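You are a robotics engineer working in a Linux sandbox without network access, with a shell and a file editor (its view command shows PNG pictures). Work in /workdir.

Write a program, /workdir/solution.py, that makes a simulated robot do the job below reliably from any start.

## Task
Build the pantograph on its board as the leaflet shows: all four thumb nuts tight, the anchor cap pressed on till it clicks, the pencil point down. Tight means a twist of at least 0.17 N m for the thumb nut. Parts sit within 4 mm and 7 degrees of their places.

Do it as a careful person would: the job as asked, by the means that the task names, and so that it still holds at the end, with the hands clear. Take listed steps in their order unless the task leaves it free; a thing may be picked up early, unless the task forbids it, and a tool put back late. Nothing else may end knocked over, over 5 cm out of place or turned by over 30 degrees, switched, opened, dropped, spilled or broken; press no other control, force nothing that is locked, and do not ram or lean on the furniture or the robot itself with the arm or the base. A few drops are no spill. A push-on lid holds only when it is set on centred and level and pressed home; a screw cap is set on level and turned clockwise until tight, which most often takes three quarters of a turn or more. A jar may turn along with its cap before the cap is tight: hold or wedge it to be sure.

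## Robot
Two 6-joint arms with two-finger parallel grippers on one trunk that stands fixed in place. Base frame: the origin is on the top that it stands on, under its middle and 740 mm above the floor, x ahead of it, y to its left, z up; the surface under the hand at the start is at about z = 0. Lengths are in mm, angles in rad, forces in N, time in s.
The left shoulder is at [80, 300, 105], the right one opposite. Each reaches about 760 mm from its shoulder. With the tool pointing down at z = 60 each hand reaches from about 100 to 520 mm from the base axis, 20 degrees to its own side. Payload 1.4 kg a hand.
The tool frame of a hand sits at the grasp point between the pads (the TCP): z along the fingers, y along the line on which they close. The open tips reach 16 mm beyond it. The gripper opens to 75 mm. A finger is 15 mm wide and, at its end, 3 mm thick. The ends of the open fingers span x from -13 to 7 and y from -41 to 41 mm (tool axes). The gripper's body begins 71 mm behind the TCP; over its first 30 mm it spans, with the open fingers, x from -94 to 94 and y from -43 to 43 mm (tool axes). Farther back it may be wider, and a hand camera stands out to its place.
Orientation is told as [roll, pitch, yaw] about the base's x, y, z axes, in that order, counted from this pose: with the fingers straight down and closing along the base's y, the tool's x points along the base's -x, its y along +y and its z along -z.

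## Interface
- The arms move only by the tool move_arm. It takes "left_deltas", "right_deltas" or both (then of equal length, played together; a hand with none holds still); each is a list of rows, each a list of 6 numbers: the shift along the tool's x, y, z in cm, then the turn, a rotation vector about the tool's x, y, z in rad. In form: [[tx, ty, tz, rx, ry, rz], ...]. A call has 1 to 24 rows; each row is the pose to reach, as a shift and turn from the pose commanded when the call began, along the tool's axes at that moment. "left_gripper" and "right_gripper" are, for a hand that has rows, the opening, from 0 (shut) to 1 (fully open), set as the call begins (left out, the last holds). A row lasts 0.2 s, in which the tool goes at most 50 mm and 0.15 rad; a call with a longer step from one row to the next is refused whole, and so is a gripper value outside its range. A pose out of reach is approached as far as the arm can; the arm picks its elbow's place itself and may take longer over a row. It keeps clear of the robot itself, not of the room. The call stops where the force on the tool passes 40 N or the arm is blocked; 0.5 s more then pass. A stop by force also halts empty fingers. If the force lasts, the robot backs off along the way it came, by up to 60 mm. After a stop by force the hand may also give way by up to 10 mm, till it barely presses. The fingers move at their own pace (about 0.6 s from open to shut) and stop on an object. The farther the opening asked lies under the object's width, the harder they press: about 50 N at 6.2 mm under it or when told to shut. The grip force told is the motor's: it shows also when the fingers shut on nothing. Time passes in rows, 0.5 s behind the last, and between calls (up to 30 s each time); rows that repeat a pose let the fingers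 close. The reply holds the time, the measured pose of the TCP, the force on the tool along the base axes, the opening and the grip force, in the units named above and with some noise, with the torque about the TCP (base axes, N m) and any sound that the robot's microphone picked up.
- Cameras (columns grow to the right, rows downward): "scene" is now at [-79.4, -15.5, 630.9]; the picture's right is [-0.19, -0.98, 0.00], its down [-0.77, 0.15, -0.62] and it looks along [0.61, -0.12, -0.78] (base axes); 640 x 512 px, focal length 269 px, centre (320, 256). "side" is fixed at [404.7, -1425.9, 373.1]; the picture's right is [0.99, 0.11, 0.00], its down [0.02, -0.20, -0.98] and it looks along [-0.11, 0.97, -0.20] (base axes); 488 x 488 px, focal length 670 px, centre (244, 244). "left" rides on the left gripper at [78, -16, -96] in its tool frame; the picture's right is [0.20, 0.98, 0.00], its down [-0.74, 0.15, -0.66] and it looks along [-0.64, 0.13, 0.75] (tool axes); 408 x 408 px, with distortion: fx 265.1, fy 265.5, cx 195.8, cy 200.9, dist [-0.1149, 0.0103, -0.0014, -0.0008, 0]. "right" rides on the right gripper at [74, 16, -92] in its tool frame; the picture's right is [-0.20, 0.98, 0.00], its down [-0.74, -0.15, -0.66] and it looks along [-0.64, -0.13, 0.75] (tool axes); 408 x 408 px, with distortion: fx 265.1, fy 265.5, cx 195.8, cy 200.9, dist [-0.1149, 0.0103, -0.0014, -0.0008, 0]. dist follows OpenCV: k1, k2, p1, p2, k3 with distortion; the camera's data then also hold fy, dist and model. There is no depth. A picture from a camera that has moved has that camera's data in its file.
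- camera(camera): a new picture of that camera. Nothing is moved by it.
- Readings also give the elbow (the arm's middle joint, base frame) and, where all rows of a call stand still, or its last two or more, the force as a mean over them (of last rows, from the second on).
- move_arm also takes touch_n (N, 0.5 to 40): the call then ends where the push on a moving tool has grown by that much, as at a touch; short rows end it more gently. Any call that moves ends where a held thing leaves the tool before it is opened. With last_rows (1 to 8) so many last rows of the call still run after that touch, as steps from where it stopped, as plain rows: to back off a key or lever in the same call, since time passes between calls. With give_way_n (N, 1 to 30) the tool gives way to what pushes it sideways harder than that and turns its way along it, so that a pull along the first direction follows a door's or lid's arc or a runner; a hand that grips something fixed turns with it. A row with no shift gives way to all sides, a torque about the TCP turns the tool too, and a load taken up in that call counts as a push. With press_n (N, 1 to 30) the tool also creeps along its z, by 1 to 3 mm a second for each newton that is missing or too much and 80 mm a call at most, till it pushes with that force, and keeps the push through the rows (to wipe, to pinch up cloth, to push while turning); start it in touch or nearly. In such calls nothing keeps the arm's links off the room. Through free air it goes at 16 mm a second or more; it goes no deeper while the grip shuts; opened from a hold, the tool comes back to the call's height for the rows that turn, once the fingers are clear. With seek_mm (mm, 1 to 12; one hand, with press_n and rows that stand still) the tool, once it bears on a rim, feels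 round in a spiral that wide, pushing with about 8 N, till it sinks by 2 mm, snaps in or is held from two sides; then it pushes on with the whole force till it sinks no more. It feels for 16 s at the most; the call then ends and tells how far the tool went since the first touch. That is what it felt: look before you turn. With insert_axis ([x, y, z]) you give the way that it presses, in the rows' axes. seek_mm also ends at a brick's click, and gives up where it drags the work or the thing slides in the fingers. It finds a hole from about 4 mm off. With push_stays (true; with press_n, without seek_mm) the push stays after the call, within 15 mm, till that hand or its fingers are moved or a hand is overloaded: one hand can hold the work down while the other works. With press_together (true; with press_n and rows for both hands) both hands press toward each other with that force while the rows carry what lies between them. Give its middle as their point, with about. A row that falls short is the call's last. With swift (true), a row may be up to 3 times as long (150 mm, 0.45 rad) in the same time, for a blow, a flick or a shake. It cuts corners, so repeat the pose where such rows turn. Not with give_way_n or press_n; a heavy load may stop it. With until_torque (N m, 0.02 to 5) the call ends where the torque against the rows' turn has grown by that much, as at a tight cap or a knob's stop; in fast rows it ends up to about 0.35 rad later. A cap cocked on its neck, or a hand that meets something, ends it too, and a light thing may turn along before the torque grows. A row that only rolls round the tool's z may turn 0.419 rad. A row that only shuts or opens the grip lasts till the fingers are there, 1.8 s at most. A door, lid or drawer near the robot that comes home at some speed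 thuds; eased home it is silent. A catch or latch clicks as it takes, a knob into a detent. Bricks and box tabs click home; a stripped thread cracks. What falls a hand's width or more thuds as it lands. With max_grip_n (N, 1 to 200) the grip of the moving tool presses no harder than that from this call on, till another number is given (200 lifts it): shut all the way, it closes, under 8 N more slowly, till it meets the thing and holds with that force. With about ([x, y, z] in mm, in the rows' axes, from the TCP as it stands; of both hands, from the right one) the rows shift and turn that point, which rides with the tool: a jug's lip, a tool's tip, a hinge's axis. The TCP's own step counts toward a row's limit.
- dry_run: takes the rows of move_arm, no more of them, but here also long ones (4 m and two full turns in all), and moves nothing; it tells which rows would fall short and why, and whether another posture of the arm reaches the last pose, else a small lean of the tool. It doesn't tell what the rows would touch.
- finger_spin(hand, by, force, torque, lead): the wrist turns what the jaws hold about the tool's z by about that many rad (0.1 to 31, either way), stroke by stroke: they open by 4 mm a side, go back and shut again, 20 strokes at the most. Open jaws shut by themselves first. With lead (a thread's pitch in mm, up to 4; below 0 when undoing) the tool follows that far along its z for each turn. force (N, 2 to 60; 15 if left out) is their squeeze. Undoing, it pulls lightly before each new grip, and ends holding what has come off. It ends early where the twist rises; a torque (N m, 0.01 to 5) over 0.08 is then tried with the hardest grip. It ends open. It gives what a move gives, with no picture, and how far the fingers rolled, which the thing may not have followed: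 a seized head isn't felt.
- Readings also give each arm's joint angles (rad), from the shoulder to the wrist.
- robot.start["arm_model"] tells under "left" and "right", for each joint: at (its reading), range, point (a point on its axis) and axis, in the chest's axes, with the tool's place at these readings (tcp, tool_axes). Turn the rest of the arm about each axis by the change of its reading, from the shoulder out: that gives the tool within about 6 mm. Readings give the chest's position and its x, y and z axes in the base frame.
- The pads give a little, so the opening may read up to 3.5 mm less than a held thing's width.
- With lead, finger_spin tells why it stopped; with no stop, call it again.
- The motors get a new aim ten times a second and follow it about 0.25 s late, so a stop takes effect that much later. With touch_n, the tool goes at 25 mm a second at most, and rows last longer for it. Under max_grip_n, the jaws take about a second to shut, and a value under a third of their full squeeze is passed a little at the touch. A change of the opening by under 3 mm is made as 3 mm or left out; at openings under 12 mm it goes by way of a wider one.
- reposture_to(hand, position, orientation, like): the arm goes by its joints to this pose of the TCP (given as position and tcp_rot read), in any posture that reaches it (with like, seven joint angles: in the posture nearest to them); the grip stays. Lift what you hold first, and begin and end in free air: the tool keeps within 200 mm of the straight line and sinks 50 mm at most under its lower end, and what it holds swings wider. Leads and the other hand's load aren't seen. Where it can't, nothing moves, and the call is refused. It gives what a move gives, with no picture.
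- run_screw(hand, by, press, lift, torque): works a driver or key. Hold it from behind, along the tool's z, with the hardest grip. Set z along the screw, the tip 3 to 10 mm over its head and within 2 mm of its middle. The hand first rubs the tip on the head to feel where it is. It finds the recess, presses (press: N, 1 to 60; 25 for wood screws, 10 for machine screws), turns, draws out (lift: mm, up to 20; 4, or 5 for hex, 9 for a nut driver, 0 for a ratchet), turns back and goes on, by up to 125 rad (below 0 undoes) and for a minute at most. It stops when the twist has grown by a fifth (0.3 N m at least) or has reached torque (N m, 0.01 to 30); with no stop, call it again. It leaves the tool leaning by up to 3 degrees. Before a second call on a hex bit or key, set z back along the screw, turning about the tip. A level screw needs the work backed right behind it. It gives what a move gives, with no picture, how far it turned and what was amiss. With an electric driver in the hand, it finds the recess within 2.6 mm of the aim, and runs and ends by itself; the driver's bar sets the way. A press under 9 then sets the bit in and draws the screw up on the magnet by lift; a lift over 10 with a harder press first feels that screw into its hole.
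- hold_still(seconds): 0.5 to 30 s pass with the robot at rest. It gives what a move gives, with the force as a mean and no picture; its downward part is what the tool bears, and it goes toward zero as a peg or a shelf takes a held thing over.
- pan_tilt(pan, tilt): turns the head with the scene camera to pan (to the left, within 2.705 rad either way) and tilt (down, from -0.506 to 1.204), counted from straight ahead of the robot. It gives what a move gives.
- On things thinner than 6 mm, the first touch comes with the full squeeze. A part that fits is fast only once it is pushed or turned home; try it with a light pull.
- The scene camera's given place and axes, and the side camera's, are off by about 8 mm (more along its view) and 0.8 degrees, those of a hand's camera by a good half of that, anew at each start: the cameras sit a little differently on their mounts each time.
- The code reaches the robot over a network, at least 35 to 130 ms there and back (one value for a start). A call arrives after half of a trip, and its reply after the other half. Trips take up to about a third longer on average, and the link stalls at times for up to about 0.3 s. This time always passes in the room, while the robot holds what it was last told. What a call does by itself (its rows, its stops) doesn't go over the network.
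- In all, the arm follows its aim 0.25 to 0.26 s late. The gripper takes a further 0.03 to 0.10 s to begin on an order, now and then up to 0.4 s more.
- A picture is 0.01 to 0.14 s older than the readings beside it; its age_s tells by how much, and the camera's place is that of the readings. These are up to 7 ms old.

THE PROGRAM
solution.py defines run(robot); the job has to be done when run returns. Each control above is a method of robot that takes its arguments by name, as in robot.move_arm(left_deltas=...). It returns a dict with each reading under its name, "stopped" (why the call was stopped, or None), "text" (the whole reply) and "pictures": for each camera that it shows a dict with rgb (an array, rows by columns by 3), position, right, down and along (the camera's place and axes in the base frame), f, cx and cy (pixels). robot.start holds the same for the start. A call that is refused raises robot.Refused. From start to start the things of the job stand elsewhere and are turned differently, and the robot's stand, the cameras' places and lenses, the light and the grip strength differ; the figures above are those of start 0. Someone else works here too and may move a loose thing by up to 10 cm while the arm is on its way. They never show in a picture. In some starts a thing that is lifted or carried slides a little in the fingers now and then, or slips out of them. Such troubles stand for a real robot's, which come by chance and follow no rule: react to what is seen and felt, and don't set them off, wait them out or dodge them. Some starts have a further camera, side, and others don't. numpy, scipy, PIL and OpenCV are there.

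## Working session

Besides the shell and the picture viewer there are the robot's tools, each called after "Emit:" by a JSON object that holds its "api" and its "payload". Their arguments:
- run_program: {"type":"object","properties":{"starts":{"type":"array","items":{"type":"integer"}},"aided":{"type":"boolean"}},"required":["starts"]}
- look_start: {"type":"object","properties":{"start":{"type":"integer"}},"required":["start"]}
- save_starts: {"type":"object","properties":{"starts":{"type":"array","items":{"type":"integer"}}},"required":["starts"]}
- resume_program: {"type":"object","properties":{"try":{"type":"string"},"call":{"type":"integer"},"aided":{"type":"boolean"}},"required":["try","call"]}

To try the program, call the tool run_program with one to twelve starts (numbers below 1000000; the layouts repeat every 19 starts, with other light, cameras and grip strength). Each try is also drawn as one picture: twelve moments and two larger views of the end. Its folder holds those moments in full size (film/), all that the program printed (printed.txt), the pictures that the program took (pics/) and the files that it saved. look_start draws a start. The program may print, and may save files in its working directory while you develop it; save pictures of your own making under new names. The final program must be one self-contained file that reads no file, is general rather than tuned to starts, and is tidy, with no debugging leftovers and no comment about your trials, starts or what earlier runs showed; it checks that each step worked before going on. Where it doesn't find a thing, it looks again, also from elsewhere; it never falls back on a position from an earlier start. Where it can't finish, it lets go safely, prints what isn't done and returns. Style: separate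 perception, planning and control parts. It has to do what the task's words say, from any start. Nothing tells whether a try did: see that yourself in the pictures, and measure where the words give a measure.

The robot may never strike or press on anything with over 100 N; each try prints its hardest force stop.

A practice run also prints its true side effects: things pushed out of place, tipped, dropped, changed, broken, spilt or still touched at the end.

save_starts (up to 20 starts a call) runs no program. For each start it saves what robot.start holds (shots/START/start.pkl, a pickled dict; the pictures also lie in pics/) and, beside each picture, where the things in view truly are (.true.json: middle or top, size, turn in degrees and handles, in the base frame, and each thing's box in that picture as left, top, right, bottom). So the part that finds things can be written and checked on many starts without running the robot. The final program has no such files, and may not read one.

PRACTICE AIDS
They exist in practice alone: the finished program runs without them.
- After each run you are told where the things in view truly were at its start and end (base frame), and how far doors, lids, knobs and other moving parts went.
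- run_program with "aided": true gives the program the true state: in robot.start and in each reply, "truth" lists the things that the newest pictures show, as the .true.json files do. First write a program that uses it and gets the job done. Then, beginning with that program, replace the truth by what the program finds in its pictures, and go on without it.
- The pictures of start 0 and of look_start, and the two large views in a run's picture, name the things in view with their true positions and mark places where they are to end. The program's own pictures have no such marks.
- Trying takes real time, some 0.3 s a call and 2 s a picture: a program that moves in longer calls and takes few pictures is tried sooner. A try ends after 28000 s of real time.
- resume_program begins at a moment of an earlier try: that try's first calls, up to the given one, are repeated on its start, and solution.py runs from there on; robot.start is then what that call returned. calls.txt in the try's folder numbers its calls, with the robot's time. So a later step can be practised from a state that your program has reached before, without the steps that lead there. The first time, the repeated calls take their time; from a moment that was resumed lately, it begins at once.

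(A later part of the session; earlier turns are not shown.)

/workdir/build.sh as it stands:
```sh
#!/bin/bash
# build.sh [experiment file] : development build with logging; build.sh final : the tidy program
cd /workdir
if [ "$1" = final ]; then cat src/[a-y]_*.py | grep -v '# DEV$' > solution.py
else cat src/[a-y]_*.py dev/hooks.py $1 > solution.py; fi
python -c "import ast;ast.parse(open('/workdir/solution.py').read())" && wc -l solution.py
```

```bash
cd /workdir && cat src/h_control.py
```

```text
# ======================================================================================================
# Control: soft joints with friction
# ======================================================================================================

ROW_TIME, MOST_ROWS, ROW_SHIFT, ROW_TURN = 0.2, 24, 48.0, 0.145
FAST, STEADY, SLOW = 190.0, 60.0, 25.0
JOINT_LAG = np.array([0.06, 0.05, 0.05, 0.14, 0.14, 0.14])
STIFFNESS = np.array([80.0, 80.0, 80.0, 10.0, 10.0, 10.0])
PULSE_GAIN = np.array([0.2, 0.6, 0.47, 0.35, 0.37, 0.36])
THREAD_LEAD = 1.25


def friction_band(joints):
    """How far the command has to lead each joint, upward and downward, to make it move."""
    out = 2.64 * np.sin(joints[1]) - 0.8
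    return np.array([7, 18 + 4.5 * out, 15, 17, 15, 14]) * MRAD, -np.array([7, 24 + 7 * out, 21, 17, 15, 14]) * MRAD


def pulse_for(joints, change):
    """How far one row has to swing out to leave each joint moved by a few mrad."""
    out = 2.64 * np.sin(joints[1]) - 0.8
    up, down = np.array([10, 28.5 + 8.6 * out, 23, 12, 20, 17]), -np.array([10, 37 + 10 * out, 27, 24, 27, 24])
    return np.where(np.abs(change) < 0.3 * MRAD, 0, np.where(change > 0, up, down) * MRAD + change / PULSE_GAIN)


def eased(angle, step):
    """The angle row by row, as much of it as one call can take, with gentle ends."""
    count = min(int(angle / step) + 1, MOST_ROWS - 2)
    return np.cumsum(np.r_[0.5, np.ones(count - 1), 0.5]) * min(step, angle / count)


class Hand:
    """One arm. Poses given to it are true ones. aim is what the motors were last told; a stop changes that for both
    arms, and it is then not known."""

    def __init__(self, robot, world, name):
        self.robot, self.world, self.name = robot, world, name
        start = robot.start
        self.model = world.add_arm(name, joints_for(name, read_pose(start, name)))
        mount = inverse(read_pose(start, name)) @ camera_pose(start['pictures'][name])
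        self.camera = world.add('camera', [], self.model, mount, spread(3.7, 3.7, 4, 0.005, 0.005, 0.005))
        self.fingers = [world.add('finger', finger_solids(side), self.model, np.eye(4)) for side in (1, -1)]
        self.palm = world.add('palm', palm_solids(), self.model, np.eye(4))
        self.aim, self.held, self.other, self.parked, self.finger_looks = None, None, None, False, 0
        self.stiction, self.clicked = np.zeros((2, 6)), False
        self.note(start)

    @property
    def joints(self):
        return self.model.joints

    @property
    def tool(self):
        return self.model.tool()

    def note(self, reply):
        self.reply, self.width = reply, reply[self.name + '_gripper_width']
        self.squeeze = reply[self.name + '_grasp_force']
        self.listen(reply)
        self.world.arm_moved(self.name, joints_for(self.name, read_pose(reply, self.name)))
        for finger, side in zip(self.fingers, (1, -1)):
            finger.pose = shift(0, side * self.width / 2, 0)

    def listen(self, reply):
        self.clicked |= any(sound in reply.get('text', '').partition('heard')[2] for sound in ('snap', 'click'))
        if 'heard' in reply.get('text', ''): say('HEARD', reply['text'].partition('heard')[2][:60])  # DEV

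    def call(self, control, **arguments):
        try:
            self.note(control(**arguments))
        except self.robot.Refused as refusal:
            self.aim = self.other.aim = None
            raise Setback(f'a move of the {self.name} arm was refused: {refusal}')

    def synchronise(self):
        """Tells the motors the pose that they read, so that the command is known again."""
        self.aim = self.joints.clip(JOINT_LOW + 0.01, JOINT_HIGH - 0.01)
        pose = forward(self.name, self.aim)[0]
        angles = Rotation.from_matrix((pose @ DOWN)[:3, :3]).as_euler('xyz')
        self.call(self.robot.reposture_to, hand=self.name, position=place_of(pose).tolist(), orientation=angles.tolist())

    def send(self, aims, width=None, **options):
        """Plays joint commands, one a row; a step too long for a row takes several. True if a stop that was asked
        for has ended it."""
        if self.aim is None:
            self.synchronise()
        rows, last = [], self.aim
        for aim in np.clip(aims, JOINT_LOW + 0.004, JOINT_HIGH - 0.004):
            step = twist_of(inverse(forward(self.name, last)[0]) @ forward(self.name, aim)[0])
            count = int(max(np.linalg.norm(step[:3]) / ROW_SHIFT, np.linalg.norm(step[3:]) / ROW_TURN)) + 1
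            rows += list(np.linspace(last, aim, count + (count > 1) + 1)[1:])
            last = aim
        if width is not None:
            options[self.name + '_gripper'] = float(np.clip(width / OPEN_WIDTH, 0, 1))
        for chunk in np.array_split(rows, -(-len(rows) // MOST_ROWS)):
            back = inverse(forward(self.name, self.aim)[0])
            deltas = [(twist_of(back @ forward(self.name, aim)[0]) * [0.1, 0.1, 0.1, 1, 1, 1]).tolist() for aim in chunk]
            before = self.joints.copy(), self.aim  # DEV
            self.call(self.robot.move_arm, **{self.name + '_deltas': deltas}, **options)
            self.aim = chunk[-1]
            log_move(self, before, chunk)  # DEV
            if 'as far as the arm can' in self.reply['text']: say('SHORT', [line for line in self.reply['text'].splitlines() if 'as far as' in line], chunk[-1])  # DEV
            stop = self.reply['stopped']
            if stop or 'as far as the arm can' in self.reply['text']:
                self.aim = self.other.aim = None
                if not stop:
                    raise OutOfReach(f'the {self.name} arm has fallen short')
                if 'until_torque' in options and 'torque' in stop:
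                    return True
                raise Setback(f'the {self.name} arm was stopped: {stop}')
        return False

    def leading(self, path):
        """The commands under which the joints follow a path in spite of their friction and lag."""
        path = np.array(path)
        steps = np.diff(np.vstack([self.joints, path]), axis=0)
        way = np.clip(np.cumsum(steps, 0) - np.cumsum(np.vstack([np.zeros((3, 6)), steps]), 0)[:-3], -1, 1)
        way = np.where(np.abs(path - self.joints).max(0) < 1.5 * MRAD, 0, np.clip(way / MRAD, -1, 1))
        up, down = np.array([friction_band(joints) for joints in path]).transpose(1, 0, 2)
        aims = path + np.where(way > 0, up, -down) * way
        aims[:-1] += JOINT_LAG / ROW_TIME * steps[1:]
        return list(aims)

    def follow(self, path, width=None):
        """Runs through joint readings, one a row, and rests at the last with no strain on the joints."""
        aims = self.leading(path)
        self.send(aims + [aims[-1], path[-1]], width)

    def pace(self, waypoints, speed, start=None):
        """Joint readings row by row along straight lines in joint space, easing in and out."""
        points = np.array([self.joints if start is None else start] + list(waypoints))
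        poses = [forward(self.name, joints)[0] for joints in points]
        costs = [max(np.linalg.norm(twist[:3]), 330 * np.linalg.norm(twist[3:]), 300 * np.abs(b - a).max(), 1e-6)
                 for twist, a, b in zip([twist_of(inverse(p) @ q) for p, q in zip(poses, poses[1:])], points, points[1:])]
        marks = np.r_[0, np.cumsum(costs)]
        count = int(marks[-1] / (speed * ROW_TIME)) + 1
        steps = np.r_[0.5, np.ones(count - 1), 0.5, 0.2] if speed > SLOW else np.ones(count)
        at = np.cumsum(steps) / steps.sum() * marks[-1]
        return np.array([np.interp(at, marks, column) for column in points.T]).T

    def line(self, goal, start=None):
        """Joint readings along the tool's straight way to a pose; it leans outward where it must."""
        start = self.tool if start is None else start
        twist = twist_of(inverse(start) @ goal)
        count = int(max(np.linalg.norm(twist[:3]) / 12, np.linalg.norm(twist[3:]) / 0.1)) + 1
        return [self.nearest(start @ pose_of(twist * k / count)) for k in range(1, count + 1)]

    def nearest(self, tool):
        """Joint readings for the tool's place, with the least outward lean that brings it within reach."""
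        for lean in np.arange(50) * DEG:
            joints = self.model.joints_to_read(about(place_of(tool), leaning_out(self, place_of(tool), lean)) @ tool)
            if joint_margin(joints) >= 0.02:
                return joints
        raise Setback(f'the {self.name} hand cannot reach')

    def glide(self, goal, speed=SLOW, width=None):
        self.follow(self.pace(self.line(goal), speed), width)

    def error_at(self, goal, point, joints=None):
        """The twist from the tool to the goal at a point that rides with it, and how the joints change it."""
        joints = self.joints if joints is None else joints
        tool = self.model.tool(joints)
        here = carry(tool, point)
        error = np.r_[carry(goal, point) - here, twist_of(goal @ inverse(tool))[3:]]
        return error, adjoint(shift(*-here)) @ forward(self.name, self.model.true_joints(joints))[1]

    def jog(self, change):
        """Moves the joints a little; small changes are made by a pulse whose size is learnt as it goes."""
        here = self.joints
        with contextlib.suppress(OutOfReach):
            if np.abs(change).max() > 16 * MRAD:
                return self.follow([here + change / 2, here + change])
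            ways, pulse = ((change < 0).astype(int), range(6)), pulse_for(here, change)
            self.send([here, here + pulse + np.sign(pulse) * self.stiction[ways], here])
            short = np.sign(pulse) * (change - (self.joints - here)) / PULSE_GAIN
            self.stiction[ways] = (self.stiction[ways] + 0.5 * short.clip(-0.008, 0.008)).clip(-0.01, 0.025)

    def correct(self, error, rates, tolerance):
        """One jog toward less error, with the wrist alone where that is enough; False if none is needed."""
        if np.all(np.abs(error) < tolerance):
            return False
        room = np.array([np.minimum(JOINT_LOW + 0.025 - self.joints, 0), np.maximum(JOINT_HIGH - 0.025 - self.joints, 0)])
        effects, wanted = np.vstack([rates / tolerance[:, None], np.eye(6) / 0.07]), np.r_[error / tolerance, np.zeros(6)]
        for chosen in ([3], [4], [5], [3, 4], [3, 4, 5], [1, 3, 4, 5], [0, 3, 4, 5], [0, 1, 3, 4, 5], [0, 1, 2, 3, 4, 5]):
            change = np.zeros(6)
            change[chosen] = lsq_linear(effects[:, chosen], wanted, room[:, chosen], 'bvls').x
            if np.all(np.abs(error - rates @ change) < 0.7 * tolerance):
                break
        self.jog(change)
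        return True

    def trim(self, goal, point, tolerance, tries=6):
        for _ in range(tries):
            if not self.correct(*self.error_at(goal, point), tolerance):
                return

    def sunk(self, depth, point):
        """The joint readings after the shoulder alone has lowered a point of the tool by this much."""
        joints, goal = self.joints.copy(), carry(self.tool, point)[2] - depth
        for _ in range(3):
            x, y, z = carry(self.model.tool(joints), point) - arm_base(self.name)
            joints[1] += (z + arm_base(self.name)[2] - goal) / (np.hypot(x, y) - LINKS[0][0])
        return joints

    def sink(self, depth, point, push=0.0, speed=12.0):
        """Lowers a point of the tool by the shoulder alone, while friction holds the other joints. If it is held up
        at the end of its way, it bears down with about push newtons."""
        count = int(abs(depth) / (speed * ROW_TIME)) + 1
        lever = np.linalg.norm((carry(self.tool, point) - arm_base(self.name))[:2]) / 1000
        goal = self.sunk(depth, point) + np.eye(6)[1] * push * lever / STIFFNESS[1]
        aims = self.leading(np.linspace(self.joints, goal, count + 1)[1:])
        self.send(aims + aims[-1:])

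    def press(self, point, forces):
        """Bears down at a point of the tool with each force in turn till something snaps in; tells whether it has."""
        start, rates, last = self.joints, self.error_at(self.tool, point)[1][2] / 1000, 0.0
        for force in forces:
            if self.clicked:
                break
            aims = [start - rates * share / STIFFNESS for share in np.linspace(last, force, 3)[1:]]
            try:
                self.send(aims + aims[-1:] * 2)
            except Setback:
                break
            last = force
            say('press', force, self.reply[self.name + '_contact_force'], self.reply['text'].partition('heard')[2])  # DEV
        self.send(list(np.linspace(self.joints if self.aim is None else self.aim, self.joints, 4)[1:]))
        return self.clicked

    def screw(self, centre, angle, step):
        """Joint readings that take the tool clockwise round an upright thread, easing in, as far as the arm can go."""
        path = []
        for turned in eased(angle, step):
            screwed = shift(0, 0, -turned * THREAD_LEAD / (2 * np.pi)) @ about(centre, turn(-Z * turned))
            joints = self.model.joints_to_read(screwed @ self.tool)
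            if joint_margin(joints) < 0.02:
                break
            path.append(joints)
        return np.array(path).reshape(-1, 6)

    def relax(self, width=None, rows=1):
        self.send([self.joints] * rows, width)

    def set_width(self, width):
        self.send([self.joints if self.aim is None else self.aim] * 2, width)

    def shut(self):
        """The second call gives the squeeze time to build up."""
        for _ in range(2):
            self.set_width(0)

    def back_off(self):
        self.glide(self.tool @ shift(0, 0, -30), STEADY)


def camera_pose(picture):
    left, _, right = np.linalg.svd(np.array([picture['right'], picture['down'], picture['along']], float).T)
    pose = shift(*picture['position'])
    pose[:3, :3] = left @ right
    return pose
```

```bash
cd /workdir && ./build.sh && ls tmp/probe 2>/dev/null; cp -r src old/src_ctx15 && cat dev/hooks.py
```

```text
2734 solution.py


# ---------------------------------------------------------------- development hooks
import pickle, sys, time, os
np.set_printoptions(precision=2, suppress=True, linewidth=200)
DEV = dict(t=0.0, n=0, fits=[], calls=0, moves=[], draw=True, t0=time.process_time())
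def say(*a):
    with open('log.txt', 'a') as f: print('%6.1f c%d' % (DEV['t'], DEV['calls']), *a, file=f)
def tell(*a):
    say(*a); print('%.0f' % DEV['t'], *a, flush=True)
class Counting:
    def __init__(s, robot): s.r = robot; s.start = robot.start; s.Refused = robot.Refused
    def __getattr__(s, name):
        f = getattr(s.r, name)
        def call(**k):
            o = f(**k); DEV['calls'] += 1
            if 't' in o: DEV['t'] = o['t']
            if 'truth' in o: DEV['truth'] = o['truth']
            DEV['last'] = o
            return o
        return call
def log_move(hand, before, chunk):
    DEV['moves'].append((DEV['t'], hand.name, before[0], before[1], np.array(chunk), hand.joints.copy(), np.r_[hand.reply[hand.name + '_contact_force'], hand.reply[hand.name + '_torque']]))
    if hand.reply['stopped']: say('STOPPED', hand.reply['stopped'])
def log_fit(view, body, pose, cov, fit):
    DEV['fits'].append((body, pose, cov, fit))
def overlay(view, items, scale=2):
    im = (255 * (((view.image - 10) / 255).clip(0, 1)) ** .8).astype(np.uint8)[..., ::-1]
    im = cv2.resize(im, None, fx=scale, fy=scale, interpolation=cv2.INTER_CUBIC)
    for body, pose in items:
        o = Outline(view, body, pose)
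        if len(o.points) < 1: continue
        seen, found, off, n = o.measure(pose, 2); px = o.trace(pose)[0]
        for p, s, f, d in zip(px, seen, found, off):
            if s: cv2.circle(im, tuple((((p + .5) * scale - .5) * 8).round().astype(int).tolist()), 6, (0, 255, 0) if f and abs(d) < .9 else (0, 0, 255), -1, shift=3)
    return im[::-1, ::-1].copy() if im.shape[0] == im.shape[1] else im
def log_look(bench, hand):
    DEV['n'] += 1
    txt = []; view = bench.view
    W = bench.world; ix = W.bodies.index
    DEV.setdefault('looks', []).append(dict(call=DEV['calls'], info=view.info, cam=ix(view.camera), hand=hand and hand.name, tool=hand and hand.tool, held=hand and hand.held and ix(hand.held),
        bodies=[(b.name, W.pose(b) if b.known else None, ix(b.parent) if isinstance(b.parent, Body) else None) for b in W.bodies],
        fits=[(ix(b), p, c, f.pose, f.support, f.expected) for b, p, c, f in DEV['fits']], truth=DEV.get('truth')))
    for body, pose, cov, fit in DEV['fits']:
        if fit.expected > 8:
            d = twist_of(inverse(pose) @ fit.pose)
            txt.append('%s%s %.0f q%.2f d%.1f/%.0f' % ('' if fit.good else '!', body.name.replace('pantograph ', '').replace(' ', '_'), fit.expected, fit.quality, np.linalg.norm(d[:3]), 1000 * np.linalg.norm(d[3:])))
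    shown = list(dict.fromkeys([f[0] for f in DEV['fits'] if f[0].known] + ([] if hand else [p for p in bench.parts if p.known])))
    DEV['fits'] = []
    say('  look %d %s:' % (DEV['calls'], hand.name[0] if hand else 's'), '; '.join(txt))
    if DEV['draw']:
        cv2.imwrite('o%04d.jpg' % DEV['calls'], overlay(view, [(b, view.pose_of(b)) for b in shown]), [cv2.IMWRITE_JPEG_QUALITY, 85])
def log_guesses(bench, guesses):
    say('  guesses', len(guesses), guesses and guesses[0].part.kind.is_bar and guesses[0].ends, ' | '.join('%.2f %s%.0f z%.0f %s' % (g.score, 'S' if g.steady else 'u', tilt_of(g.pose) / DEG, carry(g.pose, g.part.kind.skin)[:, 2].min(), g.dev) for g in guesses[:4]).replace('np.float64', ''))
TRUE_NAME = {'black pivot': 'pivot', 'pencil': 'thick pencil'}
def truth_of(bench, part, truth=None):
    """the nearest true thing of this kind, and its offset from the estimate (relative to the nearest board seen)"""
    tr = truth or DEV.get('truth', []); c = [t for t in tr if t['name'] == TRUE_NAME.get(part.name, part.name)]
    if not c or not part.known: return None
    sk = carry(bench.pose(part), part.kind.skin); mid = (sk.min(0) + sk.max(0)) / 2
    bs = [(b, t) for b in bench.boards for t in tr if t['name'] == b.name]
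    if bs:
        b, t = min(bs, key=lambda bt: apart(place_of(bt[0].pose), mid))
        mid = carry(shift(*t['centre'][:2], 0) @ turn(Z * t['yaw'] * DEG) @ inverse(b.pose), mid)
    t = min(c, key=lambda t: apart(t['centre'], mid))
    return 'true-est %s low %.1f/%.1f tilt %s/%.0f' % ((np.array(t['centre'][:2]) - mid[:2]).round(1), t['foot_top_z'][0], sk[:, 2].min(), t['tilt'], tilt_of(bench.pose(part)) / DEG)
def true_offsets(name, site):
    tr = DEV.get('truth', []); b = [t for t in tr if t['name'] == 'pantograph board']
    if not b: return None
    B = shift(*b[0]['centre'][:2], 0) @ turn(Z * b[0]['yaw'] * DEG); p = carry(B, [*SITES[site], 0])
    c = [t for t in tr if t['name'] == TRUE_NAME.get(name, name)]
    if not c: return None
    t = min(c, key=lambda t: np.linalg.norm(np.array(t['centre'][:2]) - p[:2]))
    return 'true off %s z %s tilt %s yaw %s board %s %s' % ((np.array(t['centre'][:2]) - p[:2]).round(1), t['foot_top_z'], t['tilt'], t['yaw'] - b[0]['yaw'], b[0]['centre'][:2], b[0]['yaw'])
class _P(pickle.Pickler):
    def persistent_id(s, o):
        if isinstance(o, Counting): return ('robot',)
        if isinstance(o, type) and globals().get(o.__name__) is o and o.__module__ == __name__: return ('class', o.__name__)
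class _U(pickle.Unpickler):
    def persistent_load(s, p): return s.robot if p[0] == 'robot' else globals()[p[1]]
def checkpoint(state):
    with open('state%d.pkl' % DEV['calls'], 'wb') as f: _P(f).dump((state, DEV['calls'], DEV['t']))
    pickle.dump(DEV['moves'], open('moves.pkl', 'wb')); pickle.dump(DEV.get('looks'), open('looks.pkl', 'wb'))
    say('CHECKPOINT', DEV['calls'], 'cpu %.0f' % (time.process_time() - DEV['t0']))
def restore(robot, path):
    u = _U(open(path, 'rb')); u.robot = robot; state, DEV['calls'], DEV['t'] = u.load()
    bench = state if isinstance(state, Bench) else state.bench
    for s in getattr(bench, 'steps', []):
        if not hasattr(s, 'pushes'): s.pushes = []
        if not hasattr(s, 'confirmed'): s.confirmed = s.part is not None
    for p in bench.parts: p.solids = KINDS[p.name].solids
    bench.board.solids, bench.rack.solids, bench.tray.solids = board_solids(), rack_solids(), tray_solids()
    for h in bench.hands:
        h.palm.solids = palm_solids()
        for f, s in zip(h.fingers, (1, -1)): f.solids = finger_solids(s)
    return state
def probe(bench, hand, nut):
    if not os.path.exists('/workdir/tmp/probe'): return
    path = hand.arc(hand.tool, bench.middle(nut), -4 * DEG, 0.035); aims = hand.leading(path); q = hand.joints[5]; hand.send(aims + aims[-1:] * 2)
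    tell('PROBE Tz', hand.reply[hand.name + '_torque'][2], 'lag %.0f turned %.1f' % ((hand.aim - hand.joints)[5] * 1e3, (hand.joints[5] - q) / DEG))

import traceback
def log_mishap(m):
    if not isinstance(m, Setback): tell(traceback.format_exc()[-700:])
    tell('SETBACK', str(m)[:110])
```

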